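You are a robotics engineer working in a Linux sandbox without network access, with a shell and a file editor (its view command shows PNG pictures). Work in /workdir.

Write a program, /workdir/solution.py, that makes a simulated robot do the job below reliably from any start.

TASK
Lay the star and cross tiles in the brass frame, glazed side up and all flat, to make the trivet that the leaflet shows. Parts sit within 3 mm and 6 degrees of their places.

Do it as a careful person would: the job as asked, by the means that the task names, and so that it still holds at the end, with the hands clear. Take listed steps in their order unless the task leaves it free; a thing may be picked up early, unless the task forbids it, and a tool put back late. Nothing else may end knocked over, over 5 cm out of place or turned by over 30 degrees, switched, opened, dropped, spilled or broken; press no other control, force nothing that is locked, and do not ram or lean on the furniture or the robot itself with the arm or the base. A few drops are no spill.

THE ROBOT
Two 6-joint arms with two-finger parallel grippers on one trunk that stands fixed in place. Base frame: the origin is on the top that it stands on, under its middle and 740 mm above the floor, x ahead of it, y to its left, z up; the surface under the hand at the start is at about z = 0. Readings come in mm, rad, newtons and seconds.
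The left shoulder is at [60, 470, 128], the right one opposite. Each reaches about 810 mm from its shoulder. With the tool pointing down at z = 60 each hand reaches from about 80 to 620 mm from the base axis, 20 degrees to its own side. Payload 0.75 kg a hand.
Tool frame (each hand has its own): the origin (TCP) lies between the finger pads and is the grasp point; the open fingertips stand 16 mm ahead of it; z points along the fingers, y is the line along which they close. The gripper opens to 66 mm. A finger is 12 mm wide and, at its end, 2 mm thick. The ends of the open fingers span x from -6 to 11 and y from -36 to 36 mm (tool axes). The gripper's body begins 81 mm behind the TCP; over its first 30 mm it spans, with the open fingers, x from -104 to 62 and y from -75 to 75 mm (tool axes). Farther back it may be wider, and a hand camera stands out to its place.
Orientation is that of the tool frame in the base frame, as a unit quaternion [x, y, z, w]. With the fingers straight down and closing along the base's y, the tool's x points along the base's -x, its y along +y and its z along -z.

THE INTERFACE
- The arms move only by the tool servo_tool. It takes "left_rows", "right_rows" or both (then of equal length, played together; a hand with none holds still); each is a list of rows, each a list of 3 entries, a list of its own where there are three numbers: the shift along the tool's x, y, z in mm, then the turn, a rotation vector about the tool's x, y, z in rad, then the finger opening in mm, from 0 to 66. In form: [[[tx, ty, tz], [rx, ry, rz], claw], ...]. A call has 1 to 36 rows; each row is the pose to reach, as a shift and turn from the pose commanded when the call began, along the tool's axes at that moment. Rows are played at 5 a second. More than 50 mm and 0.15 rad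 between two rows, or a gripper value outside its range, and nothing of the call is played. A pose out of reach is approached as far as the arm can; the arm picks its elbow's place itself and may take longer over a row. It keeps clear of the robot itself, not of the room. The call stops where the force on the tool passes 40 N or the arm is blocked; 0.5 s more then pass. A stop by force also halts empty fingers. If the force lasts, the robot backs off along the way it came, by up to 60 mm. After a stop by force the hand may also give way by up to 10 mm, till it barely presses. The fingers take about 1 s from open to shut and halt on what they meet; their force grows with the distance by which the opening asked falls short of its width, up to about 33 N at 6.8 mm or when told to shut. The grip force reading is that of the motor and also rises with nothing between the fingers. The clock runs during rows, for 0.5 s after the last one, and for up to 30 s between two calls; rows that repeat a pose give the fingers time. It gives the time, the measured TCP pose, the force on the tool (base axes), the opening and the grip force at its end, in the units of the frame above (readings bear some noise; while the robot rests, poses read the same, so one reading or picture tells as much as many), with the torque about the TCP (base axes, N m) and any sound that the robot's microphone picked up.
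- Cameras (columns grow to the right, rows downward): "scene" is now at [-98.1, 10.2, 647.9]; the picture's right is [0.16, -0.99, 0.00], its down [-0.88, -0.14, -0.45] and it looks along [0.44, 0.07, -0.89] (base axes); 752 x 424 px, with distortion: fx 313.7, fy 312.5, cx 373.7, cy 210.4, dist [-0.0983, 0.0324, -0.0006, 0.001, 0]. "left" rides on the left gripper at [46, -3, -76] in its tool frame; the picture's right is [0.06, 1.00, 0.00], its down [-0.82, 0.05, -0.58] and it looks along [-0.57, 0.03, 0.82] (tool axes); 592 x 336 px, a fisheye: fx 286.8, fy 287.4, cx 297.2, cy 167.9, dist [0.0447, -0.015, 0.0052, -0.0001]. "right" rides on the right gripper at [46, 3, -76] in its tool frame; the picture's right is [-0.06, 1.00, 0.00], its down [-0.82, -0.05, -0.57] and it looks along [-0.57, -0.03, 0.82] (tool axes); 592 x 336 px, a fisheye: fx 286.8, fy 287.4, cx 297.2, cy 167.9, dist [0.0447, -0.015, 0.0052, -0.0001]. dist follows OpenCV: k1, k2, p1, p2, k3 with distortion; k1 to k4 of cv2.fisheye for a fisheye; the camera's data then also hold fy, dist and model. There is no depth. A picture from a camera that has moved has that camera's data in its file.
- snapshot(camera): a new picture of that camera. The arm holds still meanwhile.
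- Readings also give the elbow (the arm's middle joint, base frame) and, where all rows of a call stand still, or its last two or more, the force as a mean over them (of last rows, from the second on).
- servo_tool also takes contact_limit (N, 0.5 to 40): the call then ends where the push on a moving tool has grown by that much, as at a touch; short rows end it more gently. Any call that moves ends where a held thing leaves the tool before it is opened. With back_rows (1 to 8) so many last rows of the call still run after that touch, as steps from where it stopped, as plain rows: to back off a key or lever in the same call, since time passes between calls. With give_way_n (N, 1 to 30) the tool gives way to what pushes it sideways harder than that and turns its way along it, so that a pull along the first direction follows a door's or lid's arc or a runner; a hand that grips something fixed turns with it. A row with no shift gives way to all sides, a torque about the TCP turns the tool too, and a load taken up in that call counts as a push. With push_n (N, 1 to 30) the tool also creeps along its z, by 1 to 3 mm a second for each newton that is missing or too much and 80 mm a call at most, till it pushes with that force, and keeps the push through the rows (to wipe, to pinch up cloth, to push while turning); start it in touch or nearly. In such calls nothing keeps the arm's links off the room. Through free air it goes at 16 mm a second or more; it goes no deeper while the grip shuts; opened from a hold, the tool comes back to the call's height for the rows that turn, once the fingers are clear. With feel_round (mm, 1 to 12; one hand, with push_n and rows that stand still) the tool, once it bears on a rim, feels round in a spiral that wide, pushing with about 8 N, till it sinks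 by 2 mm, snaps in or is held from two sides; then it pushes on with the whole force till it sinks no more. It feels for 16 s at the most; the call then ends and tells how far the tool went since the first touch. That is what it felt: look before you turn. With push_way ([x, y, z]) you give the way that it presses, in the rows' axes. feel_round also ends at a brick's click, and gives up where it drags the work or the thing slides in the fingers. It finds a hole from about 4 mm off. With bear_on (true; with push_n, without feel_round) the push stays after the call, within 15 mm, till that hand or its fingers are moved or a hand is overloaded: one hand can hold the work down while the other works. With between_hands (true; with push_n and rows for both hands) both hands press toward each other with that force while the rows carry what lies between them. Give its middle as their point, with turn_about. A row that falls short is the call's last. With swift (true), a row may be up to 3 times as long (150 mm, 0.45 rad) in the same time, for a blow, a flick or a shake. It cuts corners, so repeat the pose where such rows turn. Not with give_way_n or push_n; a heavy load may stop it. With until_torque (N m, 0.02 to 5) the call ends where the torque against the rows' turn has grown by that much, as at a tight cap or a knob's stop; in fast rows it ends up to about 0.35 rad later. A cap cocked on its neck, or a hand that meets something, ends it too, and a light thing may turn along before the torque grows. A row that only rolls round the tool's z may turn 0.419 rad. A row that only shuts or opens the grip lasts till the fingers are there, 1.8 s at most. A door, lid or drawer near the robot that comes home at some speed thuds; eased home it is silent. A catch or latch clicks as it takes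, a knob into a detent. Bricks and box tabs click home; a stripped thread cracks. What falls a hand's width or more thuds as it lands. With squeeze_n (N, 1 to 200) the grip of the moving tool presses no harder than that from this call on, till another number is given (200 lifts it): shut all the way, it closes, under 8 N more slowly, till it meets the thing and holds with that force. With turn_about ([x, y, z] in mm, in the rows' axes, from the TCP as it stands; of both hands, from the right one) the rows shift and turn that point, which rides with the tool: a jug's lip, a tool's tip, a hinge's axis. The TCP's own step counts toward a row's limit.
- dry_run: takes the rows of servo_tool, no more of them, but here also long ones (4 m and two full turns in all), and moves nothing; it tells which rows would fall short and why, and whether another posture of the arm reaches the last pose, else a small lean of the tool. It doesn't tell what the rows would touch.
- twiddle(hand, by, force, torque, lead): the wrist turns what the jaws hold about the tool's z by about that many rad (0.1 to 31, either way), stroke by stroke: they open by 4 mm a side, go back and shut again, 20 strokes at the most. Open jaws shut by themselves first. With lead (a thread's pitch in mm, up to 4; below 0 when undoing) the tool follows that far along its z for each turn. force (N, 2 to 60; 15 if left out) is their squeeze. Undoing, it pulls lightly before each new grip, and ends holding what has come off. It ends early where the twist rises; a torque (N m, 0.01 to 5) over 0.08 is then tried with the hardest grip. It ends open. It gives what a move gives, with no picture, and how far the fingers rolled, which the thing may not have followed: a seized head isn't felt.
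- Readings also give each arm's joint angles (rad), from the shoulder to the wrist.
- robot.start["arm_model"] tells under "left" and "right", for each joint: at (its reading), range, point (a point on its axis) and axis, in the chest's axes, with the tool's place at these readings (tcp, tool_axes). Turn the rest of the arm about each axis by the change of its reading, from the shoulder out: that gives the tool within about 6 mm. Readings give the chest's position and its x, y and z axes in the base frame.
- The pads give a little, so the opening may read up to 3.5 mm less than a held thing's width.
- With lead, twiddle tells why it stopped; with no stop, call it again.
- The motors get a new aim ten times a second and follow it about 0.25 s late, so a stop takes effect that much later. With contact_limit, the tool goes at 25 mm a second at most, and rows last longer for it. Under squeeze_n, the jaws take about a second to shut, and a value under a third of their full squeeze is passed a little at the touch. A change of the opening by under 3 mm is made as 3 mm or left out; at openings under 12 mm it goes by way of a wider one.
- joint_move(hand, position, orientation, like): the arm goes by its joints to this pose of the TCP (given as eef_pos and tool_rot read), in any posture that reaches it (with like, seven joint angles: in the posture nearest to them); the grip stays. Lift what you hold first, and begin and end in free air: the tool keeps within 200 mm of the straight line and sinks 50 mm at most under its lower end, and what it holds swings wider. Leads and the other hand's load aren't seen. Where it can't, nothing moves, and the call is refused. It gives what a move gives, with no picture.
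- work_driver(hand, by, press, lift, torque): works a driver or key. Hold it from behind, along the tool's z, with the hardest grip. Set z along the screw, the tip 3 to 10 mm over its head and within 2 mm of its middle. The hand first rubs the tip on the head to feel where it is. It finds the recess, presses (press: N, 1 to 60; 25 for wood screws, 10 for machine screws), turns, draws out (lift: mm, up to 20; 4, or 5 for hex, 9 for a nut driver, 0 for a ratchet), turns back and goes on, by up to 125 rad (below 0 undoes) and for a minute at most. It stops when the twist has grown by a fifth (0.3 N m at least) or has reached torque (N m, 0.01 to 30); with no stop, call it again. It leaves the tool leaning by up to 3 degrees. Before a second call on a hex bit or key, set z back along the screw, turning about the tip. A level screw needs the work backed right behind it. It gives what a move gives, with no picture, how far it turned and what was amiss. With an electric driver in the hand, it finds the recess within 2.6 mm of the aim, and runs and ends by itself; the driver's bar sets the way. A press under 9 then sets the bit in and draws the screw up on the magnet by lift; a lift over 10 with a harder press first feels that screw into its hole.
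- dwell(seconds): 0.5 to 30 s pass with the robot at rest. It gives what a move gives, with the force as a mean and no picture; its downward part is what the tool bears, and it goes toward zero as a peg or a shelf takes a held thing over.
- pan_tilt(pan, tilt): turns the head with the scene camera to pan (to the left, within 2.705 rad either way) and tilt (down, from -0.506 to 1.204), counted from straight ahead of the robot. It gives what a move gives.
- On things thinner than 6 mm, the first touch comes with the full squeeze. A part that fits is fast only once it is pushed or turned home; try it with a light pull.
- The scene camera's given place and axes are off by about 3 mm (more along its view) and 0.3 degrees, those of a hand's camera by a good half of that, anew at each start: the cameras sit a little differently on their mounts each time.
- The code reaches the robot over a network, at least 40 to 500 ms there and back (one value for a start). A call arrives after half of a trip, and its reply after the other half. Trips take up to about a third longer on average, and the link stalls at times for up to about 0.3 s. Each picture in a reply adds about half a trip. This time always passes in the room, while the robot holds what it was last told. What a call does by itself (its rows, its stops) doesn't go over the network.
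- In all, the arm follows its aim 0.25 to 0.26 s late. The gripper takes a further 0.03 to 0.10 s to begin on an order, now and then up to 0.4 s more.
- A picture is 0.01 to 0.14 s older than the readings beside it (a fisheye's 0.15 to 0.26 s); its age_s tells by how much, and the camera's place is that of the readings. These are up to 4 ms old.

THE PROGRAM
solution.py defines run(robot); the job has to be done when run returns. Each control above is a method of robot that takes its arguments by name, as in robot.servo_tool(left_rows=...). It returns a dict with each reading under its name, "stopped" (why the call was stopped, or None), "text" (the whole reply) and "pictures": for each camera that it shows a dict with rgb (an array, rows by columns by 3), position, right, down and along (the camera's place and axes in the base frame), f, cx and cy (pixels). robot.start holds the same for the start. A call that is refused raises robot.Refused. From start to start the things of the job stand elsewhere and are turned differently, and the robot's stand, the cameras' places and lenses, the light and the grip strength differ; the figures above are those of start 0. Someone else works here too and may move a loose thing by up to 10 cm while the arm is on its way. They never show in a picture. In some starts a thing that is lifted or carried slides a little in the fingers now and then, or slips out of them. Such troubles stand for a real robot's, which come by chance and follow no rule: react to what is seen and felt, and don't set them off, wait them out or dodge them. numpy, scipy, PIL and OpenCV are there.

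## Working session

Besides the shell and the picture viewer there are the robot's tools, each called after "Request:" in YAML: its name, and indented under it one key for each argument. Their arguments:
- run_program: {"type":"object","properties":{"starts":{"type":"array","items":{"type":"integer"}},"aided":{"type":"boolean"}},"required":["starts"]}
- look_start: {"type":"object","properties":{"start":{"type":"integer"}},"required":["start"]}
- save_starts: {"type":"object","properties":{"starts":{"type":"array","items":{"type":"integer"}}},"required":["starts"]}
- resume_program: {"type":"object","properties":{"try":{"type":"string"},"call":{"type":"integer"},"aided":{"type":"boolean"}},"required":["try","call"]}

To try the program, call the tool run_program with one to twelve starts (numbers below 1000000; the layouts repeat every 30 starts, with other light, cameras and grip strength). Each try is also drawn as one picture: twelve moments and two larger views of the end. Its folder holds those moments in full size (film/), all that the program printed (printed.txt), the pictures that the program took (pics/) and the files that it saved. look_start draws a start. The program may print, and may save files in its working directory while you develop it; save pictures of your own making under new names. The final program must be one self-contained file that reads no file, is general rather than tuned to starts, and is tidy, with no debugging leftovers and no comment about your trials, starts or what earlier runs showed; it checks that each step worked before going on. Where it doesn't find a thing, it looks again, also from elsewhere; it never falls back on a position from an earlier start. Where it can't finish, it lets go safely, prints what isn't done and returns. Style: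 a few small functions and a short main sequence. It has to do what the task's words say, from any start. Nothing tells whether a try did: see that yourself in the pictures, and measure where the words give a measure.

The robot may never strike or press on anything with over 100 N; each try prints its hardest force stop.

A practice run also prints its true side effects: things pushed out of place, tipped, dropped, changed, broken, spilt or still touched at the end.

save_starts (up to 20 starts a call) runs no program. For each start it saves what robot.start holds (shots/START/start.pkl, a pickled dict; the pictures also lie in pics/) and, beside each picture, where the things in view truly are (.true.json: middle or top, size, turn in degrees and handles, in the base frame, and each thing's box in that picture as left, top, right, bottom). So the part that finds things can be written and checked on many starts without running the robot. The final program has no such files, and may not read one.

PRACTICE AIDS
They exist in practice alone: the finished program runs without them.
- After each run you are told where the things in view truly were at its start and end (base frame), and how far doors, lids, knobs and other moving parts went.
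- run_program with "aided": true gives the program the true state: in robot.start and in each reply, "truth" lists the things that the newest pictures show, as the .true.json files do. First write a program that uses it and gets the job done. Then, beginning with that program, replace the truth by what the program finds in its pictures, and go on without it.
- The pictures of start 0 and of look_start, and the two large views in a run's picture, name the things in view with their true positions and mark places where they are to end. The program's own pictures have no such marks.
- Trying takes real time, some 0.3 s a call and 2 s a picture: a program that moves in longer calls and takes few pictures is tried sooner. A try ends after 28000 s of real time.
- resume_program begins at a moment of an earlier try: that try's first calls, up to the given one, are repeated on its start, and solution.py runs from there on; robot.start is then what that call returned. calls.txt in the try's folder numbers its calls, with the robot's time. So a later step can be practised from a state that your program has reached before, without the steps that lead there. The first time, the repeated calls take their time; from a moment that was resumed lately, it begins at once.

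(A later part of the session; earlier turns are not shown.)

Request:
run_program:
  starts: [27,87,72,48,79,80,85,86]
  aided: true

```text
start 27: the program ran to its end; ended at 3073 s after 1186 calls; force stops 0; side effects: none; picture: runs/032_start27/film.png
truly, at the start (base frame, mm): brass trivet frame middle [645.0, -21.0, 10.0], turned -19.0 degrees; black corner tile middle [446.0, -232.0, 13.0], turned -8.0 degrees; teal edge tile middle [506.0, -306.0, 16.0], turned 159.0 degrees; blue star tile middle [644.0, -444.0, 16.0], turned -92.0 degrees; black corner tile middle [543.0, 179.0, 16.0], turned -98.0 degrees; teal edge tile middle [423.0, 264.0, 16.0], turned -75.0 degrees; white star tile middle [433.0, -411.0, 16.0], turned -131.0 degrees; black corner tile middle [429.0, -303.0, 0.0], turned 80.0 degrees; teal edge tile middle [495.0, -165.0, 16.0], turned 65.0 degrees; blue star tile middle [633.0, 138.0, 16.0], turned 155.0 degrees; black corner tile middle [416.0, 188.0, 16.0], turned -119.0 degrees; teal edge tile middle [619.0, 239.0, 16.0], turned 154.0 degrees; white star tile middle [607.0, 332.0, 16.0], turned 111.0 degrees; yellow cross tile middle [674.0, -342.0, 13.0], turned -73.0 degrees; trivet leaflet middle [268.0, 20.0, 133.0], turned 91.0 degrees; brown felt board middle [553.0, -306.0, 5.0], turned 82.0 degrees
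truly, at the end (base frame, mm): brass trivet frame middle [471.0, 10.0, 10.0], turned -3.0 degrees; black corner tile middle [418.0, -37.0, 16.0], turned -4.0 degrees; teal edge tile middle [469.0, -40.0, 16.0], turned -3.0 degrees; blue star tile middle [503.0, -24.0, 16.0], turned -49.0 degrees; black corner tile middle [423.0, 64.0, 16.0], turned -94.0 degrees; teal edge tile middle [421.0, 15.0, 16.0], turned -94.0 degrees; white star tile middle [436.0, -21.0, 16.0], turned -93.0 degrees; black corner tile middle [518.0, -42.0, 16.0], turned 87.0 degrees; teal edge tile middle [521.0, 7.0, 16.0], turned 86.0 degrees; blue star tile middle [439.0, 46.0, 16.0], turned 42.0 degrees; black corner tile middle [524.0, 58.0, 16.0], turned 176.0 degrees; teal edge tile middle [474.0, 60.0, 16.0], turned 177.0 degrees; white star tile middle [506.0, 42.0, 16.0], turned 87.0 degrees; yellow cross tile middle [470.0, 11.0, 16.0], turned -3.0 degrees; brown felt board middle [553.0, -306.0, 5.0], turned 82.0 degrees; red felt board middle [555.0, 235.0, 5.0], turned 90.0 degrees
Looked again 1 x because the left arm didn't get there: stopped in row 5 (left hand): the held thing left the tool; the commanded pose is now the measured one.
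The trivet is laid.

start 87: the program ran to its end; ended at 2899 s after 1239 calls; force stops 0; side effects: none; picture: runs/032_start87/film.png
truly, at the start (base frame, mm): brass trivet frame middle [645.0, -21.0, 10.0], turned -19.0 degrees; black corner tile middle [446.0, -232.0, 13.0], turned -8.0 degrees; teal edge tile middle [506.0, -306.0, 16.0], turned 159.0 degrees; blue star tile middle [644.0, -444.0, 16.0], turned -92.0 degrees; black corner tile middle [543.0, 179.0, 16.0], turned -98.0 degrees; teal edge tile middle [423.0, 264.0, 16.0], turned -75.0 degrees; white star tile middle [433.0, -411.0, 16.0], turned -131.0 degrees; black corner tile middle [429.0, -303.0, 0.0], turned 80.0 degrees; teal edge tile middle [495.0, -165.0, 16.0], turned 65.0 degrees; blue star tile middle [633.0, 138.0, 16.0], turned 155.0 degrees; black corner tile middle [416.0, 188.0, 16.0], turned -119.0 degrees; teal edge tile middle [619.0, 239.0, 16.0], turned 154.0 degrees; white star tile middle [607.0, 332.0, 16.0], turned 111.0 degrees; yellow cross tile middle [674.0, -342.0, 13.0], turned -73.0 degrees; trivet leaflet middle [268.0, 20.0, 133.0], turned 91.0 degrees; red felt board middle [555.0, 235.0, 5.0], turned 90.0 degrees
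truly, at the end (base frame, mm): brass trivet frame middle [467.0, 14.0, 10.0], turned -2.0 degrees; black corner tile middle [415.0, -35.0, 16.0], turned -2.0 degrees; teal edge tile middle [466.0, -37.0, 16.0], turned -2.0 degrees; blue star tile middle [500.0, -20.0, 16.0], turned -47.0 degrees; black corner tile middle [420.0, 65.0, 16.0], turned -92.0 degrees; teal edge tile middle [417.0, 15.0, 16.0], turned -92.0 degrees; white star tile middle [434.0, -18.0, 16.0], turned -92.0 degrees; black corner tile middle [516.0, -38.0, 16.0], turned 88.0 degrees; teal edge tile middle [518.0, 11.0, 16.0], turned 88.0 degrees; blue star tile middle [436.0, 49.0, 16.0], turned 89.0 degrees; black corner tile middle [520.0, 61.0, 16.0], turned 178.0 degrees; teal edge tile middle [469.0, 64.0, 16.0], turned 177.0 degrees; white star tile middle [502.0, 45.0, 16.0], turned 43.0 degrees; yellow cross tile middle [467.0, 13.0, 16.0], turned -2.0 degrees; brown felt board middle [553.0, -306.0, 5.0], turned 82.0 degrees; red felt board middle [555.0, 235.0, 5.0], turned 90.0 degrees
Looked again 1 x because the hand doesn't come to rest where it should.
The trivet is laid.

start 72: the program ran to its end; ended at 2237 s after 945 calls; force stops 0; side effects: none; picture: runs/032_start72/film.png
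truly, at the start (base frame, mm): brass trivet frame middle [537.0, -32.0, 10.0], turned -83.0 degrees; black corner tile middle [465.0, -413.0, 16.0], turned -159.0 degrees; teal edge tile middle [441.0, -326.0, 16.0], turned 120.0 degrees; blue star tile middle [612.0, -419.0, 16.0], turned -164.0 degrees; black corner tile middle [419.0, 147.0, 7.0], turned 145.0 degrees; teal edge tile middle [630.0, 246.0, 16.0], turned -122.0 degrees; white star tile middle [608.0, -303.0, 16.0], turned 96.0 degrees; black corner tile middle [523.0, -252.0, 16.0], turned 140.0 degrees; teal edge tile middle [437.0, -167.0, 12.0], turned -84.0 degrees; blue star tile middle [678.0, 120.0, 13.0], turned 14.0 degrees; black corner tile middle [586.0, 118.0, 16.0], turned -102.0 degrees; teal edge tile middle [435.0, 380.0, 11.0], turned 13.0 degrees; white star tile middle [616.0, 386.0, 14.0], turned 27.0 degrees; yellow cross tile middle [609.0, -206.0, 16.0], turned 99.0 degrees; trivet leaflet middle [270.0, -35.0, 133.0], turned 91.0 degrees; brown felt board middle [556.0, -302.0, 5.0], turned 89.0 degrees
truly, at the end (base frame, mm): brass trivet frame middle [471.0, -19.0, 10.0], turned -87.0 degrees; black corner tile middle [423.0, -72.0, 16.0], turned 3.0 degrees; teal edge tile middle [474.0, -69.0, 16.0], turned 3.0 degrees; blue star tile middle [507.0, -51.0, 16.0], turned -86.0 degrees; black corner tile middle [418.0, 28.0, 16.0], turned -86.0 degrees; teal edge tile middle [421.0, -22.0, 16.0], turned -87.0 degrees; white star tile middle [440.0, -54.0, 16.0], turned -177.0 degrees; black corner tile middle [524.0, -67.0, 16.0], turned 93.0 degrees; teal edge tile middle [521.0, -17.0, 16.0], turned 93.0 degrees; blue star tile middle [437.0, 11.0, 16.0],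 turned -177.0 degrees; black corner tile middle [519.0, 31.0, 16.0], turned -176.0 degrees; teal edge tile middle [468.0, 31.0, 16.0], turned -177.0 degrees; white star tile middle [503.0, 14.0, 16.0], turned -87.0 degrees; yellow cross tile middle [471.0, -20.0, 16.0], turned -178.0 degrees; brown felt board middle [556.0, -302.0, 5.0], turned 89.0 degrees; red felt board middle [555.0, 235.0, 5.0], turned 90.0 degrees
Looked again 1 x because the left arm didn't get there: stopped in row 7 (left hand): the held thing left the tool; the commanded pose is now the measured one.
The trivet is laid.

start 48: the program ran to its end; ended at 1882 s after 703 calls; force stops 0; side effects: none; picture: runs/032_start48/film.png
truly, at the start (base frame, mm): brass trivet frame middle [207.0, -37.0, 10.0], turned 4.0 degrees; black corner tile middle [334.0, 396.0, 16.0], turned -39.0 degrees; teal edge tile middle [427.0, 271.0, 16.0], turned 102.0 degrees; blue star tile middle [249.0, 367.0, 16.0], turned -92.0 degrees; black corner tile middle [301.0, -186.0, 16.0], turned -109.0 degrees; teal edge tile middle [339.0, -299.0, 16.0], turned 97.0 degrees; white star tile middle [245.0, 271.0, 16.0], turned -85.0 degrees; black corner tile middle [340.0, 105.0, 16.0], turned 2.0 degrees; teal edge tile middle [389.0, 169.0, 16.0], turned 91.0 degrees; blue star tile middle [255.0, -338.0, 16.0], turned -135.0 degrees; black corner tile middle [407.0, -316.0, 16.0], turned -32.0 degrees; teal edge tile middle [311.0, -445.0, 10.0], turned 107.0 degrees; white star tile middle [196.0, -185.0, 16.0], turned -63.0 degrees; yellow cross tile middle [222.0, 164.0, 16.0], turned -124.0 degrees; brown felt board middle [297.0, 269.0, 5.0], turned -92.0 degrees; trivet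 leaflet middle [560.0, 9.0, 133.0], turned -85.0 degrees
truly, at the end (base frame, mm): brass trivet frame middle [207.0, -37.0, 10.0], turned 4.0 degrees; black corner tile middle [152.0, 9.0, 16.0], turned -86.0 degrees; teal edge tile middle [203.0, 13.0, 16.0], turned -176.0 degrees; blue star tile middle [170.0, -7.0, 16.0], turned -176.0 degrees; black corner tile middle [261.0, -83.0, 16.0], turned 94.0 degrees; teal edge tile middle [257.0, -35.0, 16.0], turned 95.0 degrees; white star tile middle [238.0, -1.0, 16.0], turned -87.0 degrees; black corner tile middle [253.0, 16.0, 16.0], turned -177.0 degrees; teal edge tile middle [156.0, -41.0, 16.0], turned -86.0 degrees; blue star tile middle [242.0, -69.0, 16.0], turned -86.0 degrees; black corner tile middle [160.0, -92.0, 16.0], turned 4.0 degrees; teal edge tile middle [210.0, -87.0, 16.0], turned 4.0 degrees; white star tile middle [176.0, -74.0, 16.0], turned -40.0 degrees; yellow cross tile middle [208.0, -38.0, 16.0], turned -176.0 degrees; red felt board middle [295.0, -285.0, 5.0], turned -90.0 degrees; brown felt board middle [297.0, 269.0, 5.0], turned -92.0 degrees
Looked again 3 x because test drop.
The trivet is laid.

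start 79: the program ran to its end; ended at 2360 s after 988 calls; force stops 0; side effects: none; picture: runs/032_start79/film.png
truly, at the start (base frame, mm): brass trivet frame middle [317.0, 19.0, 10.0], turned 166.0 degrees; black corner tile middle [190.0, 416.0, 5.0], turned 129.0 degrees; teal edge tile middle [381.0, 359.0, 16.0], turned -8.0 degrees; blue star tile middle [294.0, 441.0, 14.0], turned -145.0 degrees; black corner tile middle [410.0, -389.0, 0.0], turned -94.0 degrees; teal edge tile middle [402.0, -237.0, 16.0], turned -57.0 degrees; white star tile middle [411.0, 440.0, 14.0], turned -45.0 degrees; black corner tile middle [352.0, 271.0, 16.0], turned -109.0 degrees; teal edge tile middle [243.0, 334.0, 16.0], turned 103.0 degrees; blue star tile middle [180.0, -147.0, 16.0], turned -98.0 degrees; black corner tile middle [398.0, -141.0, 16.0], turned -118.0 degrees; teal edge tile middle [258.0, -186.0, 16.0], turned 105.0 degrees; white star tile middle [279.0, -382.0, 16.0], turned 68.0 degrees; yellow cross tile middle [220.0, 195.0, 16.0], turned -25.0 degrees; brown felt board middle [320.0, 290.0, 5.0], turned -89.0 degrees; trivet leaflet middle [581.0, 66.0, 133.0], turned -88.0 degrees
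truly, at the end (base frame, mm): brass trivet frame middle [317.0, 19.0, 10.0], turned 166.0 degrees; black corner tile middle [377.0, 55.0, 16.0], turned 167.0 degrees; teal edge tile middle [268.0, 31.0, 16.0], turned -104.0 degrees; blue star tile middle [294.0, 59.0, 16.0], turned 166.0 degrees; black corner tile middle [256.0, -17.0, 16.0], turned -15.0 degrees; teal edge tile middle [365.0, 7.0, 16.0], turned 75.0 degrees; white star tile middle [357.0, 43.0, 16.0], turned -104.0 degrees; black corner tile middle [282.0, 80.0, 16.0], turned -105.0 degrees; teal edge tile middle [330.0, 67.0, 16.0], turned 165.0 degrees; blue star tile middle [341.0, -21.0, 16.0], turned -104.0 degrees; black corner tile middle [353.0, -42.0, 16.0], turned 76.0 degrees; teal edge tile middle [306.0, -30.0, 16.0], turned -14.0 degrees; white star tile middle [278.0, -5.0, 16.0], turned -59.0 degrees; yellow cross tile middle [318.0, 19.0, 16.0], turned 75.0 degrees; brown felt board middle [320.0, 290.0, 5.0], turned -89.0 degrees; red felt board middle [288.0, -257.0, 5.0], turned -92.0 degrees
Looked again 1 x because the corner tile isn't where it was.
Looked again 1 x because the left arm didn't get there: stopped in row 9 (left hand): the held thing left the tool; the commanded pose is now the measured one.
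Looked again 3 x because test drop.
The trivet is laid.

start 80: the program ran to its end; ended at 1807 s after 722 calls; force stops 0; side effects: none; picture: runs/032_start80/film.png
truly, at the start (base frame, mm): brass trivet frame middle [336.0, -37.0, 10.0], turned 179.0 degrees; black corner tile middle [354.0, 357.0, 16.0], turned 145.0 degrees; teal edge tile middle [164.0, 94.0, 7.0], turned 87.0 degrees; blue star tile middle [198.0, 387.0, 13.0], turned 54.0 degrees; black corner tile middle [357.0, -438.0, 0.0], turned -165.0 degrees; teal edge tile middle [272.0, -263.0, 16.0], turned -33.0 degrees; white star tile middle [279.0, 218.0, 16.0], turned 148.0 degrees; black corner tile middle [157.0, 265.0, 7.0], turned 99.0 degrees; teal edge tile middle [373.0, 229.0, 16.0], turned 83.0 degrees; blue star tile middle [374.0, -315.0, 16.0], turned 98.0 degrees; black corner tile middle [256.0, -186.0, 16.0], turned -54.0 degrees; teal edge tile middle [193.0, -251.0, 16.0], turned 113.0 degrees; white star tile middle [276.0, -436.0, 13.0], turned -73.0 degrees; yellow cross tile middle [258.0, 111.0, 16.0], turned -132.0 degrees; brown felt board middle [288.0, 234.0, 5.0], turned -87.0 degrees; red felt board middle [301.0, -281.0, 5.0], turned -88.0 degrees
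truly, at the end (base frame, mm): brass trivet frame middle [336.0, -37.0, 10.0], turned 179.0 degrees; black corner tile middle [387.0, 13.0, 16.0], turned 179.0 degrees; teal edge tile middle [336.0, 14.0, 16.0], turned 179.0 degrees; blue star tile middle [303.0, -4.0, 16.0], turned -135.0 degrees; black corner tile middle [384.0, -88.0, 16.0], turned 89.0 degrees; teal edge tile middle [386.0, -38.0, 16.0], turned 89.0 degrees; white star tile middle [369.0, -5.0, 16.0], turned 134.0 degrees; black corner tile middle [286.0, 14.0, 16.0], turned -91.0 degrees; teal edge tile middle [287.0, -37.0, 16.0], turned -90.0 degrees; blue star tile middle [368.0, -70.0, 16.0], turned 135.0 degrees; black corner tile middle [286.0, -86.0, 16.0], turned 0.0 degrees; teal edge tile middle [335.0, -87.0, 16.0], turned -1.0 degrees; white star tile middle [302.0, -70.0, 16.0], turned -1.0 degrees; yellow cross tile middle [336.0, -37.0, 16.0], turned 178.0 degrees; red felt board middle [301.0, -281.0, 5.0], turned -88.0 degrees; brown felt board middle [288.0, 234.0, 5.0], turned -87.0 degrees
Looked again 1 x because the corner tile isn't where it was.
Looked again 3 x because test drop.
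The trivet is laid.

start 85: the program ran to its end; ended at 2130 s after 858 calls; force stops 0; side effects: none; picture: runs/032_start85/film.png
truly, at the start (base frame, mm): brass trivet frame middle [197.0, -70.0, 10.0], turned -95.0 degrees; black corner tile middle [266.0, 174.0, 16.0], turned -174.0 degrees; teal edge tile middle [302.0, 295.0, 16.0], turned 83.0 degrees; blue star tile middle [124.0, 290.0, 14.0], turned -75.0 degrees; black corner tile middle [214.0, -273.0, 16.0], turned 155.0 degrees; teal edge tile middle [332.0, -400.0, 16.0], turned -180.0 degrees; white star tile middle [193.0, 195.0, 16.0], turned -83.0 degrees; black corner tile middle [344.0, 150.0, 16.0], turned -154.0 degrees; teal edge tile middle [346.0, 73.0, 16.0], turned 79.0 degrees; blue star tile middle [193.0, -357.0, 16.0], turned 56.0 degrees; black corner tile middle [125.0, -258.0, 0.0], turned 97.0 degrees; teal edge tile middle [313.0, -483.0, 16.0], turned 14.0 degrees; white star tile middle [302.0, -233.0, 16.0], turned 71.0 degrees; yellow cross tile middle [217.0, 70.0, 16.0], turned 169.0 degrees; brown felt board middle [245.0, 195.0, 5.0], turned -90.0 degrees; trivet leaflet middle [523.0, -23.0, 133.0], turned -92.0 degrees
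truly, at the end (base frame, mm): brass trivet frame middle [197.0, -70.0, 10.0], turned -95.0 degrees; black corner tile middle [151.0, -15.0, 16.0], turned -95.0 degrees; teal edge tile middle [201.0, -20.0, 16.0], turned 175.0 degrees; blue star tile middle [167.0, -33.0, 16.0], turned 40.0 degrees; black corner tile middle [142.0, -115.0, 16.0], turned -5.0 degrees; teal edge tile middle [190.0, -119.0, 16.0], turned -4.0 degrees; white star tile middle [232.0, -39.0, 16.0], turned -95.0 degrees; black corner tile middle [251.0, -24.0, 16.0], turned 175.0 degrees; teal edge tile middle [146.0, -64.0, 16.0], turned -95.0 degrees; blue star tile middle [226.0, -104.0, 16.0], turned -95.0 degrees; black corner tile middle [242.0, -123.0, 16.0], turned 84.0 degrees; teal edge tile middle [247.0, -73.0, 16.0], turned 84.0 degrees; white star tile middle [160.0, -99.0, 16.0], turned 85.0 degrees; yellow cross tile middle [197.0, -69.0, 16.0], turned 85.0 degrees; red felt board middle [268.0, -354.0, 5.0], turned -82.0 degrees; brass weight of 500 g middle [150.0, 700.0, 39.0], turned 90.0 degrees
Looked again 1 x because the corner tile isn't where it was.
Looked again 3 x because test drop.
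Looked again 1 x because the right arm didn't get there: stopped in row 7 (right hand): the held thing left the tool; the commanded pose is now the measured one.
Looked again 1 x because the left arm didn't get there: stopped in row 8 (left hand): the held thing left the tool; the commanded pose is now the measured one.
The trivet is laid.

start 86: the program ran to its end; ended at 2001 s after 885 calls; force stops 0; side effects: none; picture: runs/032_start86/film.png
truly, at the start (base frame, mm): brass trivet frame middle [250.0, 46.0, 10.0], turned 90.0 degrees; black corner tile middle [193.0, 264.0, 16.0], turned -143.0 degrees; teal edge tile middle [357.0, 329.0, 16.0], turned 0.0 degrees; blue star tile middle [245.0, 437.0, 14.0], turned 160.0 degrees; black corner tile middle [409.0, -75.0, 1.0], turned -22.0 degrees; teal edge tile middle [240.0, -151.0, 16.0], turned -71.0 degrees; white star tile middle [211.0, 338.0, 16.0], turned 82.0 degrees; black corner tile middle [424.0, 259.0, 12.0], turned 22.0 degrees; teal edge tile middle [341.0, 252.0, 16.0], turned 103.0 degrees; blue star tile middle [325.0, -248.0, 16.0], turned 1.0 degrees; black corner tile middle [400.0, -232.0, 16.0], turned -71.0 degrees; teal edge tile middle [378.0, -318.0, 16.0], turned -154.0 degrees; white star tile middle [239.0, -385.0, 15.0], turned -118.0 degrees; yellow cross tile middle [175.0, 186.0, 13.0], turned 18.0 degrees; red felt board middle [299.0, -235.0, 5.0], turned -86.0 degrees; brown felt board middle [302.0, 289.0, 5.0], turned -90.0 degrees
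truly, at the end (base frame, mm): brass trivet frame middle [250.0, 46.0, 10.0], turned 90.0 degrees; black corner tile middle [200.0, 96.0, 16.0], turned -90.0 degrees; teal edge tile middle [251.0, 96.0, 16.0], turned -180.0 degrees; blue star tile middle [217.0, 77.0, 16.0], turned 91.0 degrees; black corner tile middle [301.0, -4.0, 16.0], turned 92.0 degrees; teal edge tile middle [251.0, -2.0, 16.0], turned 1.0 degrees; white star tile middle [284.0, 80.0, 16.0], turned 45.0 degrees; black corner tile middle [301.0, 96.0, 16.0], turned -180.0 degrees; teal edge tile middle [300.0, 46.0, 16.0], turned 91.0 degrees; blue star tile middle [284.0, 14.0, 16.0], turned 45.0 degrees; black corner tile middle [200.0, -4.0, 16.0], turned 1.0 degrees; teal edge tile middle [200.0, 44.0, 16.0], turned -89.0 degrees; white star tile middle [218.0, 13.0, 16.0], turned -89.0 degrees; yellow cross tile middle [251.0, 46.0, 16.0], turned 91.0 degrees; brown felt board middle [302.0, 289.0, 5.0], turned -90.0 degrees; red felt board middle [299.0, -235.0, 5.0], turned -86.0 degrees
Looked again 3 x because test drop.
Looked again 1 x because the right arm didn't get there: stopped in row 9 (right hand): the held thing left the tool; the commanded pose is now the measured one.
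Looked again 2 x because the frame isn't where it was.
The trivet is laid.
```

```bash
cd /workdir && grep -c BUG runs/032_start*/trace.txt; cat src/b_shapes.py src/c_view.py
```

```text
runs/032_start27/trace.txt:0
runs/032_start48/trace.txt:0
runs/032_start72/trace.txt:0
runs/032_start79/trace.txt:0
runs/032_start80/trace.txt:0
runs/032_start85/trace.txt:0
runs/032_start86/trace.txt:0
runs/032_start87/trace.txt:0


# ---------------------------------------------------------------- the parts

PITCH = 66.0                    # from one star's middle to the next
LEG = PITCH / 2 * (1 - 0.5 ** 0.5)      # the width of a corner tile's leg, half that of a cross's arm
THICK = 14.0
PAINT = {name: np.array(rgb, float) for name, rgb in dict(
    black=(35, 33, 33), teal=(55, 175, 180), navy=(25, 55, 70), blue=(40, 60, 160),
    white=(225, 220, 210), yellow=(215, 185, 75), rust=(160, 95, 45),
    clay=(190, 170, 140)).items()}
SAMPLE = np.dtype([("point", float, 3), ("along", float, 3), ("inward", float, 3),
                   ("faces", float, (2, 3)), ("hue", float, 3), ("line", bool), ("grazing", float)])


def stroke(a, b, inward, faces, hue=(0, 0, 0), line=False, step=1.5, grazing=0.12):
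    """Samples of one straight edge, which shows while one of its faces is seen at more than a grazing angle.

    hue is the change of colour toward inward, where known; line marks a thin stripe."""
    a, b = np.array(a, float), np.array(b, float)
    count = max(1, round(np.linalg.norm(b - a) / step))
    edge = np.zeros(count, SAMPLE)
    edge["point"] = a + np.outer((np.arange(count) + 0.5) / count, b - a)
    edge["along"] = (b - a) / count
    edge["inward"], edge["faces"], edge["line"], edge["grazing"] = inward, faces, line, grazing
    edge["hue"] = unit(np.array(hue, float))
    return edge


def sides(outline, z):
    """Ends and outward normal of each side of a counter-clockwise outline at height z."""
    points = np.c_[outline, np.full(len(outline), z)]
    return [(a, b, unit(np.cross(b - a, Z))) for a, b in zip(points, np.roll(points, -1, 0))]


def inset(outline, by):
    after = np.array([normal[:2] for _, _, normal in sides(outline, 0)])
    before = np.roll(after, 1, 0)
    return outline - by * (before + after) / (1 + (before * after).sum(1))[:, None]


def spun(points, count):
    return [np.array(points) @ turn(Z, 360 * k / count)[:2, :2].T for k in range(count)]


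def square(half):
    return np.vstack(spun([(half, half)], 4))


def dot(x, y, radius):
    return np.vstack(spun([(radius, 0)], max(6, round(4 * radius)))) + (x, y)


def petal(start, end, half_width):
    along = np.linspace(-1, 1, round((end - start) / 2))
    half = np.c_[(start + end) / 2 + along * (end - start) / 2, -half_width * (1 - along ** 2) ** 0.83]
    return np.vstack([half[:-1], half[:0:-1] * (1, -1)])


class Shape:
    """Anything whose edges can be looked for in a picture, within so many pixels at each stage of a rough fit."""

    def __init__(self, edges, reaches=(4, 3, 2)):
        self.edges, self.reaches = edges, reaches

    def shown(self, points, eye):
        return np.ones(len(points), bool)


class Tile(Shape):
    """A prism, glazed on its upper part and tapered at its foot, with its origin at half its thickness."""

    def __init__(self, name, pattern, folds, glaze, border, motifs):
        self.name, self.folds = name, folds
        self.outline = inset(pattern, 0.5)
        self.middle = np.r_[(self.outline.min(0) + self.outline.max(0)) / 2, 0]
        top, edges = THICK / 2, []
        walls, feet = sides(self.outline, 0), sides(inset(pattern, 2.0), -top)
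        self.corners = np.array([a + top * Z for a, _, _ in walls] + [a - 2 * Z for a, _, _ in walls]
                                + [a for a, _, _ in feet])
        for (a, b, normal), (_, _, before), (c, d, _) in zip(walls, walls[-1:] + walls, feet):
            edges.append(stroke(c, d, Z, (-Z, unit(normal - 0.28 * Z))))
            edges.append(stroke(a + 6.5 * Z, b + 6.5 * Z, -normal, (Z, normal)))
            edges.append(stroke(a + 1.3 * Z, b + 1.3 * Z, Z, (normal, normal), PAINT[glaze] - PAINT["clay"]))
            if np.cross(before, normal)[2] > 0:
                edges.append(stroke(a - 2 * Z, a + 6.5 * Z, b - a, (before, normal)))
                edges.append(stroke(c, a - 2 * Z, b - a, (before, normal)))
        painted = [stroke(a, b, -normal, (Z, Z), PAINT[border] - PAINT[glaze], line=True, grazing=0.4)
                   for a, b, normal in sides(inset(pattern, 2.6), top)]
        painted += [stroke(a, b, -normal, (Z, Z), PAINT[paint] - PAINT[ground], grazing=0.4)
                    for figures, paint, ground in motifs for figure in figures for a, b, normal in sides(figure, top)]
        super().__init__(np.concatenate(edges + painted))
        self.face = Shape(np.concatenate(painted))
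        self.coarse = self.edges[~self.edges["line"]][::3]
        core = np.c_[inset(self.outline, 4), np.full(len(self.outline), top)]
        self.pushable = np.linspace(core, np.roll(core, -1, 0), 12).reshape(-1, 3)     # spots for a fingertip

    def clearance(self, points):
        """How far points lie outside the prism."""
        side = np.roll(self.outline, -1, 0) - self.outline
        away = points[:, None, :2] - self.outline
        along = np.clip((away * side).sum(2) / (side * side).sum(1), 0, 1)
        beside = np.linalg.norm(away - along[..., None] * side, axis=2).min(1)
        passes = (away[..., 1] < 0) != (away[..., 1] < side[:, 1])
        inside = (passes & (away[..., 0] < away[..., 1] * side[:, 0] / (side[:, 1] + 1e-9))).sum(1) % 2
        return np.maximum(np.where(inside, -beside, beside), np.abs(points[:, 2]) - THICK / 2)

    def shown(self, points, eye):
        """Which points of the surface the prism itself doesn't hide from the eye."""
        ray = eye - points
        rise = np.where(np.abs(ray[:, 2]) < 1e-6, 1e-6, ray[:, 2])
        leave = (np.sign(rise) * THICK / 2 - points[:, 2]) / rise
        core = self.corners[-len(self.outline):, :2] * 0.99
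        side = np.roll(core, -1, 0) - core
        gap = core[None] - points[:, None, :2]
        across = ray[:, :1] * side[:, 1] - ray[:, 1:2] * side[:, 0] + 1e-9
        t = (gap[..., 0] * side[:, 1] - gap[..., 1] * side[:, 0]) / across
        s = (gap[..., 0] * ray[:, 1:2] - gap[..., 1] * ray[:, :1]) / across
        return ~((t > 1e-3) & (t < leave[:, None]) & (s > 0) & (s < 1) & (across < 0)).any(1)


class Piece:
    """A tile at a pose."""

    def __init__(self, kind, T):
        self.kind, self.pose = kind, T

    def moved(self, T):
        return Piece(self.kind, T @ self.pose)

    def middle(self):
        return apply(self.pose, self.kind.middle)

    def levelled(self):
        return pose(self.middle()) @ turn(Z, heading(self.pose)) @ pose(-self.kind.middle)

    def slices(self):
        return [apply(self.pose, np.c_[self.kind.outline, np.full(len(self.kind.outline), z)]) for z in (0, -7, 7)]

    def clearance(self, points):
        return self.kind.clearance(apply(inv(self.pose), points))

    def marks(self):
        """The edges that are painted on it, in fewer and longer samples."""
        edges = self.kind.face.edges[::3].copy()
        edges["point"] = apply(self.pose, edges["point"])
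        for name, scale in (("along", 3), ("inward", 1), ("faces", 1)):
            edges[name] = scale * edges[name] @ self.pose[:3, :3].T
        return edges


def make_tiles(r=PITCH / 2, w=LEG):
    star = np.vstack(spun([(r, 0), (r - w, w)], 8))
    cross = np.vstack(spun([(w, -w), (r - w, -w), (r, 0), (r - w, w)], 4))
    edge = np.array([(-r, 0), (r, 0), (r - w, w), (w, w), (w, r - w), (0, r), (-w, r - w), (-w, w), (w - r, w)])
    corner = np.array([(0, 0), (r, 0), (r - w, w), (w, w), (w, r - w), (0, r)])

    def flower(ground, outer, inner):
        return [(spun(petal(6.55, 24.3, 3.73), 8), outer, ground), (spun(petal(10.3, 20.6, 1.47), 8), inner, outer),
                ([dot(0, 0, 5.7)], outer, ground), ([dot(0, 0, 3.22)], inner, outer),
                (spun(dot(16.12, 6.68, 1.47), 8), inner, ground)]

    edge_motifs = [([spun(petal(7.67, 25.37, 3.66), 4)[1] - (0, w)], "navy", "teal"),
                   ([dot(9.03 * k, 4.87 - w, 1.2) for k in range(-2, 3)], "navy", "teal")]
    corner_motifs = [([dot(4.9 + 7.08 * i - w, 4.9 + 7.08 * j - w, 1.28) for i, j in
                       ((0, 0), (1, 0), (2, 0), (0, 1), (0, 2))], "yellow", "black")]
    cross_motifs = [(spun(petal(4.67, 25.41, 3.63), 4), "blue", "yellow"), ([dot(0, 0, 2.94)], "white", "yellow")]
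    return (Tile("corner", corner - w, 1, "black", "yellow", corner_motifs),
            Tile("edge", edge - (0, w), 1, "teal", "navy", edge_motifs),
            Tile("blue star", star, 8, "blue", "white", flower("blue", "white", "yellow")),
            Tile("white star", star, 8, "white", "rust", flower("white", "rust", "blue")),
            Tile("cross", cross, 4, "yellow", "blue", cross_motifs))


def make_frame():
    """The edges of the brass frame, with its origin in the middle of its floor."""
    edges = []
    for k in range(4):
        out, along = turn(Z, 90 * k)[:3, :2].T
        for half, z, inward, face, grazing, hue in (
                (66.65, 0, -out, -out, 0.12, (-0.2, 0.3, 1)), (66.62, RIM - 2.37, Z, -out, 0.12, (1, 1, 0.7)),
                (67.96, RIM, out, Z, 0.12, (1, 1, 0.8)), (78.17, RIM, -out, unit(Z + 1.3 * out), 0.12, (1, 1, 0.8)),
                (80, RIM - 2.04, -out, -out, -0.1, (1, -0.5, -0.6)), (80, RIM - 2.04, Z, out, 0.1, (1, 0.8, 0.4)),
                (80, RIM - 14.24, Z, out, 0.4, (1, 0, -1))):
            a, b = (half * (out + side * along) + z * Z for side in (-1, 1))
            edges.append(stroke(a, b, inward, (face, face), hue, step=3, grazing=grazing))
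        for stud, side in itertools.product(range(-10, 10), (X, Y, -X, -Y)):
            at, across = 73 * out + 7.3 * stud * along + RIM * Z + 1.4 * side, np.cross(side, Z)
            edges.append(stroke(at - 1.1 * across, at + 1.1 * across, side, (Z, Z), (-1, -1, -1), line=True))
    return np.concatenate(edges)


class Fingers(Shape):
    """The fingers' silhouette at an opening, in the tool frame."""

    def __init__(self, gap):
        edges, self.hulls = [], []
        for side in (-1, 1):
            def at(*points):
                return (np.array(points, float) + (0, gap / 2, 0)) * (1, side, 1)
            front, back, rim, ridge, heel = at((8.31, -0.08, 16), (-1.52, -0.08, 16.1), (8.31, 1.94, 16),
                                               (12.41, 11.3, -5), (-16.47, 4.07, -25))
            for a, b, inward, step in ((front - X, back + X, side * Y, 0.5), (rim + (ridge - rim) / 20, ridge, -X, 1),
                                       (back + (heel - back) / 20, heel, side * Y, 1.5)):
                edges.append(stroke(a, b, inward, (-Z, -Z), (-1, -1, -1), step=step))
            self.hulls.append(np.vstack([rim, front, back, at((-31, 8, -65), (-5, 45, -65), (20.2, 29.2, -45))]))
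            self.hulls.append(at((28, 4.5, -45), (10, 4.5, -45), (-10, 6, -68), (-10, 36, -68), (28, 33, -47)))
        super().__init__(np.concatenate(edges))


def finger_points(gap):
    """Points round the ends of both fingers, those of the very tips first."""
    return np.array([(x, side * (gap / 2 + y), 16 - up) for up in (0, 5, 11, 19, 29) for side in (-1, 1)
                     for x in np.linspace(-1.5 - 0.365 * up, 8.3 + 0.195 * up, 3) for y in (0.1 * up, 1.9 + 0.445 * up)])


FLOOR = 9.0                     # the height of the frame's floor over the table
RIM = 10.2                      # the rim's height over the frame's floor
BRIM = np.array([(x, y, z) for x, y in square(80) for z in (-FLOOR, THICK)])      # the corners of the filled frame
EASEL = np.array([(x, y, z) for x, z in ((0, 0), (185, 0), (148, 265)) for y in (-210, 210)])   # from the sheet's foot
TIP = np.array([3.4, 0, 16])    # the middle between the fingertips, in the tool frame
FRAME = make_frame()
TILES = CORNER, EDGE, BLUE_STAR, WHITE_STAR, CROSS = make_tiles()


# ---------------------------------------------------------------- pictures

class View:
    """A picture with its lens and its place."""

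    def __init__(self, picture, place=None):
        self.rgb = np.asarray(picture["rgb"], np.float32)
        self.focal = np.array([picture["f"], picture["fy"]])
        self.centre = np.array([picture["cx"], picture["cy"]])
        self.dist, self.fisheye = picture["dist"], picture["model"] == "fisheye"
        axes = Rotation.from_matrix(np.c_[picture["right"], picture["down"], picture["along"]])
        self.place = pose(picture["position"], axes.as_matrix()) if place is None else place
        glare = cv2.erode((self.rgb.min(2) > 243).astype(np.uint8), np.ones((5, 5)))
        self.clear = 1 - glare                  # 0 where nothing can be seen of the work

    def project(self, points):
        x, y, z = np.moveaxis((points - self.place[:3, 3]) @ self.place[:3, :3], -1, 0)
        if self.fisheye:
            radius = np.hypot(x, y) + 1e-9
            off = np.minimum(np.arctan2(radius, z), 1.6)
            scale = off * np.polyval([*self.dist[::-1], 1], off ** 2) / radius
            return np.stack([x * scale, y * scale], -1) * self.focal + self.centre
        x, y = x / np.maximum(z, 1), y / np.maximum(z, 1)
        k1, k2, p1, p2, k3 = self.dist
        r2 = x * x + y * y
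        scale = np.polyval([k3, k2, k1, 1], r2)
        return np.stack([x * scale + 2 * p1 * x * y + p2 * (r2 + 2 * x * x),
                         y * scale + 2 * p2 * x * y + p1 * (r2 + 2 * y * y)], -1) * self.focal + self.centre

    def colours(self, pixels):
        return cv2.remap(self.rgb, pixels.astype(np.float32), None, cv2.INTER_LINEAR,
                         borderMode=cv2.BORDER_REPLICATE)

    def sees(self, pixels):
        height, width = self.clear.shape
        u, v = np.moveaxis(np.clip(pixels, -1, 9999).round().astype(int), -1, 0)
        inside = (u > 1) & (v > 1) & (u < width - 2) & (v < height - 2)
        return inside & (self.clear[v.clip(0, height - 1), u.clip(0, width - 1)] > 0)


class Outline:
    """The edges of a shape at a pose as they should appear in a view."""

    def __init__(self, view, shape, T):
        eye = apply(inv(T), view.place[:3, 3])
        edges = shape.edges
        facing = np.einsum("nij,nj->ni", edges["faces"], unit(eye - edges["point"])).max(1)
        edges = edges[facing > edges["grazing"]]
        edges = edges[shape.shown(edges["point"], eye)]
        points = apply(T, edges["point"])
        pixels = view.project(points)
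        seen = view.sees(pixels)
        self.edges, self.points, self.pixels = edges[seen], points[seen], pixels[seen]
        slope = (view.project(self.points[:, None] + 0.1 * np.eye(3)) - self.pixels[:, None]) / 0.1
        along = np.einsum("ni,nij->nj", self.edges["along"] @ T[:3, :3].T, slope)
        inward = np.einsum("ni,nij->nj", self.edges["inward"] @ T[:3, :3].T, slope)
        self.length, self.along = np.linalg.norm(along, axis=1), unit(along)
        normal = self.along[:, ::-1] * (1, -1)
        self.normal = normal * np.where((normal * inward).sum(1) < 0, -1, 1)[:, None]
        self.slope = np.einsum("nij,nj->ni", slope, self.normal)    # pixels across the edge for each mm

    def search(self, view, reach):
        """How far each edge lies from its place in the picture (pixels), and how clearly it shows."""
        steps = np.arange(-2 * reach - 4, 2 * reach + 5) / 2
        path = self.pixels[:, None] + steps[:, None] * self.normal[:, None]
        strip = sum(view.colours(path + k * self.along[:, None]) for k in (-1, 0, 1)) / 3
        rise = (strip[:, 4:-2] + strip[:, 5:-1] - strip[:, 2:-4] - strip[:, 1:-5]) / 4
        ridge = (2 * strip[:, 3:-3] - strip[:, 6:] - strip[:, :-6]) / 3
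        change = np.where(self.edges["line"][:, None, None], ridge, rise)
        hue = self.edges["hue"]
        answer = np.where(hue.any(1)[:, None], np.einsum("nsc,nc->ns", change, hue), np.linalg.norm(change, axis=2))
        before, here, after = answer[:, :-2], answer[:, 1:-1], answer[:, 2:]
        steps = steps[4:-4]
        peaks = np.where((here >= before) & (here > after) & (here > 0), here, 0)
        rows, best = np.arange(len(hue)), np.argmax(np.sqrt(peaks) * np.exp(-(steps / reach) ** 2), 1)
        before, here, after = before[rows, best], here[rows, best], after[rows, best]
        offset = steps[best] + np.clip(0.25 * (before - after) / (before - 2 * here + after - 1e-6), -0.25, 0.25)
        strength = peaks[rows, best] * view.sees(self.pixels + offset[:, None] * self.normal)
        return offset, np.clip((strength - 3) / 9, 0, 1)

    def agreement(self, view):
        offset, clarity = self.search(view, 2)
        return clarity * np.exp(-offset ** 2)


def fit(view, shape, T, reaches=(6, 4, 3, 2, 2), prior=None, slack=(20, 20, 20, 0.5, 0.5, 0.5)):
    """Moves a pose till the shape's edges lie on the picture's, held to prior within slack (mm, rad)."""
    prior, stiffness = T if prior is None else prior, np.diag(1 / np.square(slack))
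    for reach in reaches:
        outline = Outline(view, shape, T)
        if len(outline.edges) < 8:
            break
        offset, clarity = outline.search(view, reach)
        rates = np.c_[outline.slope, np.cross(outline.points - T[:3, 3], outline.slope)]
        back = np.r_[prior[:3, 3] - T[:3, 3], rotvec(prior @ inv(T))]
        step = np.zeros(6)
        for spread in (1, 0.5, 0.25, 0.2):
            weights = clarity / (1 + ((offset - rates @ step) / (spread * reach)) ** 2) ** 2
            weighted = rates.T * weights
            step = np.linalg.solve(weighted @ rates + stiffness, weighted @ offset + stiffness @ back)
        T = pose(T[:3, 3] + step[:3], twist(step)[:3, :3] @ T[:3, :3])
    return T


def support(view, shape, T):
    """The share of a shape's expected edges that the picture shows, and their length in pixels."""
    outline = Outline(view, shape, T)
    if len(outline.edges) < 8:
        return 0.0, 0.0
    return np.average(outline.agreement(view), weights=outline.length), outline.length.sum()


def evidence(view, shape, T):
    """The share of a shape's edges that the picture shows on its worst side or in their worst direction."""
    outline = Outline(view, shape, T)
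    if len(outline.edges) < 8:
        return 0.0
    ways = np.vstack(spun([(1, 0)], 12))
    around = unit(outline.pixels - np.average(outline.pixels, 0, outline.length))
    weights = np.r_[np.exp(3 * ways @ around.T - 3), (ways @ outline.along.T) ** 4] * outline.length
    return (weights @ outline.agreement(view) / np.maximum(weights.sum(1), 25)).min()


def merit(view, shape, T):
    share, length = support(view, shape, T)
    return (share - 0.35) * length ** 0.75


def relocate(view, shape, T, span, slack=(4, 4, 3, 0.07, 0.07, 0.1)):
    """The best pose for a shape within span of where it is expected, and how well it shows there (0 to 1)."""
    best = functools.partial(merit, view, shape)
    steps = [(0, 0)] + [step for far in (1.5, 3, 5, 7.5, 10, 13, 17, 21, 26, 31, 36, 42) if far <= span
                        for step in np.vstack(spun([(far, 0)], round(4 + min(2 * far, 16 + far))))]
    poses = [fit(view, shape, shift(*step) @ T, shape.reaches, slack=slack) for step in steps]
    T = max((fit(view, shape, at, reaches, slack=slack) for at in sorted(poses, key=best)[-4:]
             for reaches in ((5, 3, 2, 2), (12, 8, 5, 3, 2, 2))), key=best)
    return T, (support(view, shape, T)[0] + evidence(view, shape, T)) / 2


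def trivet(view, frame, laid, trusted):
    """The shape of the frame as far as its tiles leave it in sight, with the faces of the trusted ones."""
    bare = covered(view, [apply(frame, cut) for piece in laid for cut in piece.slices()])
    rim = FRAME[bare.sees(bare.project(apply(frame, FRAME["point"])))]
    return Shape(np.concatenate([rim] + [piece.marks() for piece in trusted]), (8, 5, 3))


def covered(view, polygons, margin=3):
    """The view without what lies behind these polygons in space."""
    hidden = np.zeros_like(view.clear)
    for polygon in polygons:
        border = np.linspace(polygon, np.roll(polygon, -1, 0), 6, endpoint=False, axis=1).reshape(-1, 3)
        cv2.fillPoly(hidden, [view.project(border).round().astype(np.int32)], 1)
    view = copy.copy(view)
    view.clear = view.clear & (1 - cv2.dilate(hidden, cv2.getStructuringElement(cv2.MORPH_ELLIPSE, (2 * margin + 1,) * 2)))
    return view
```

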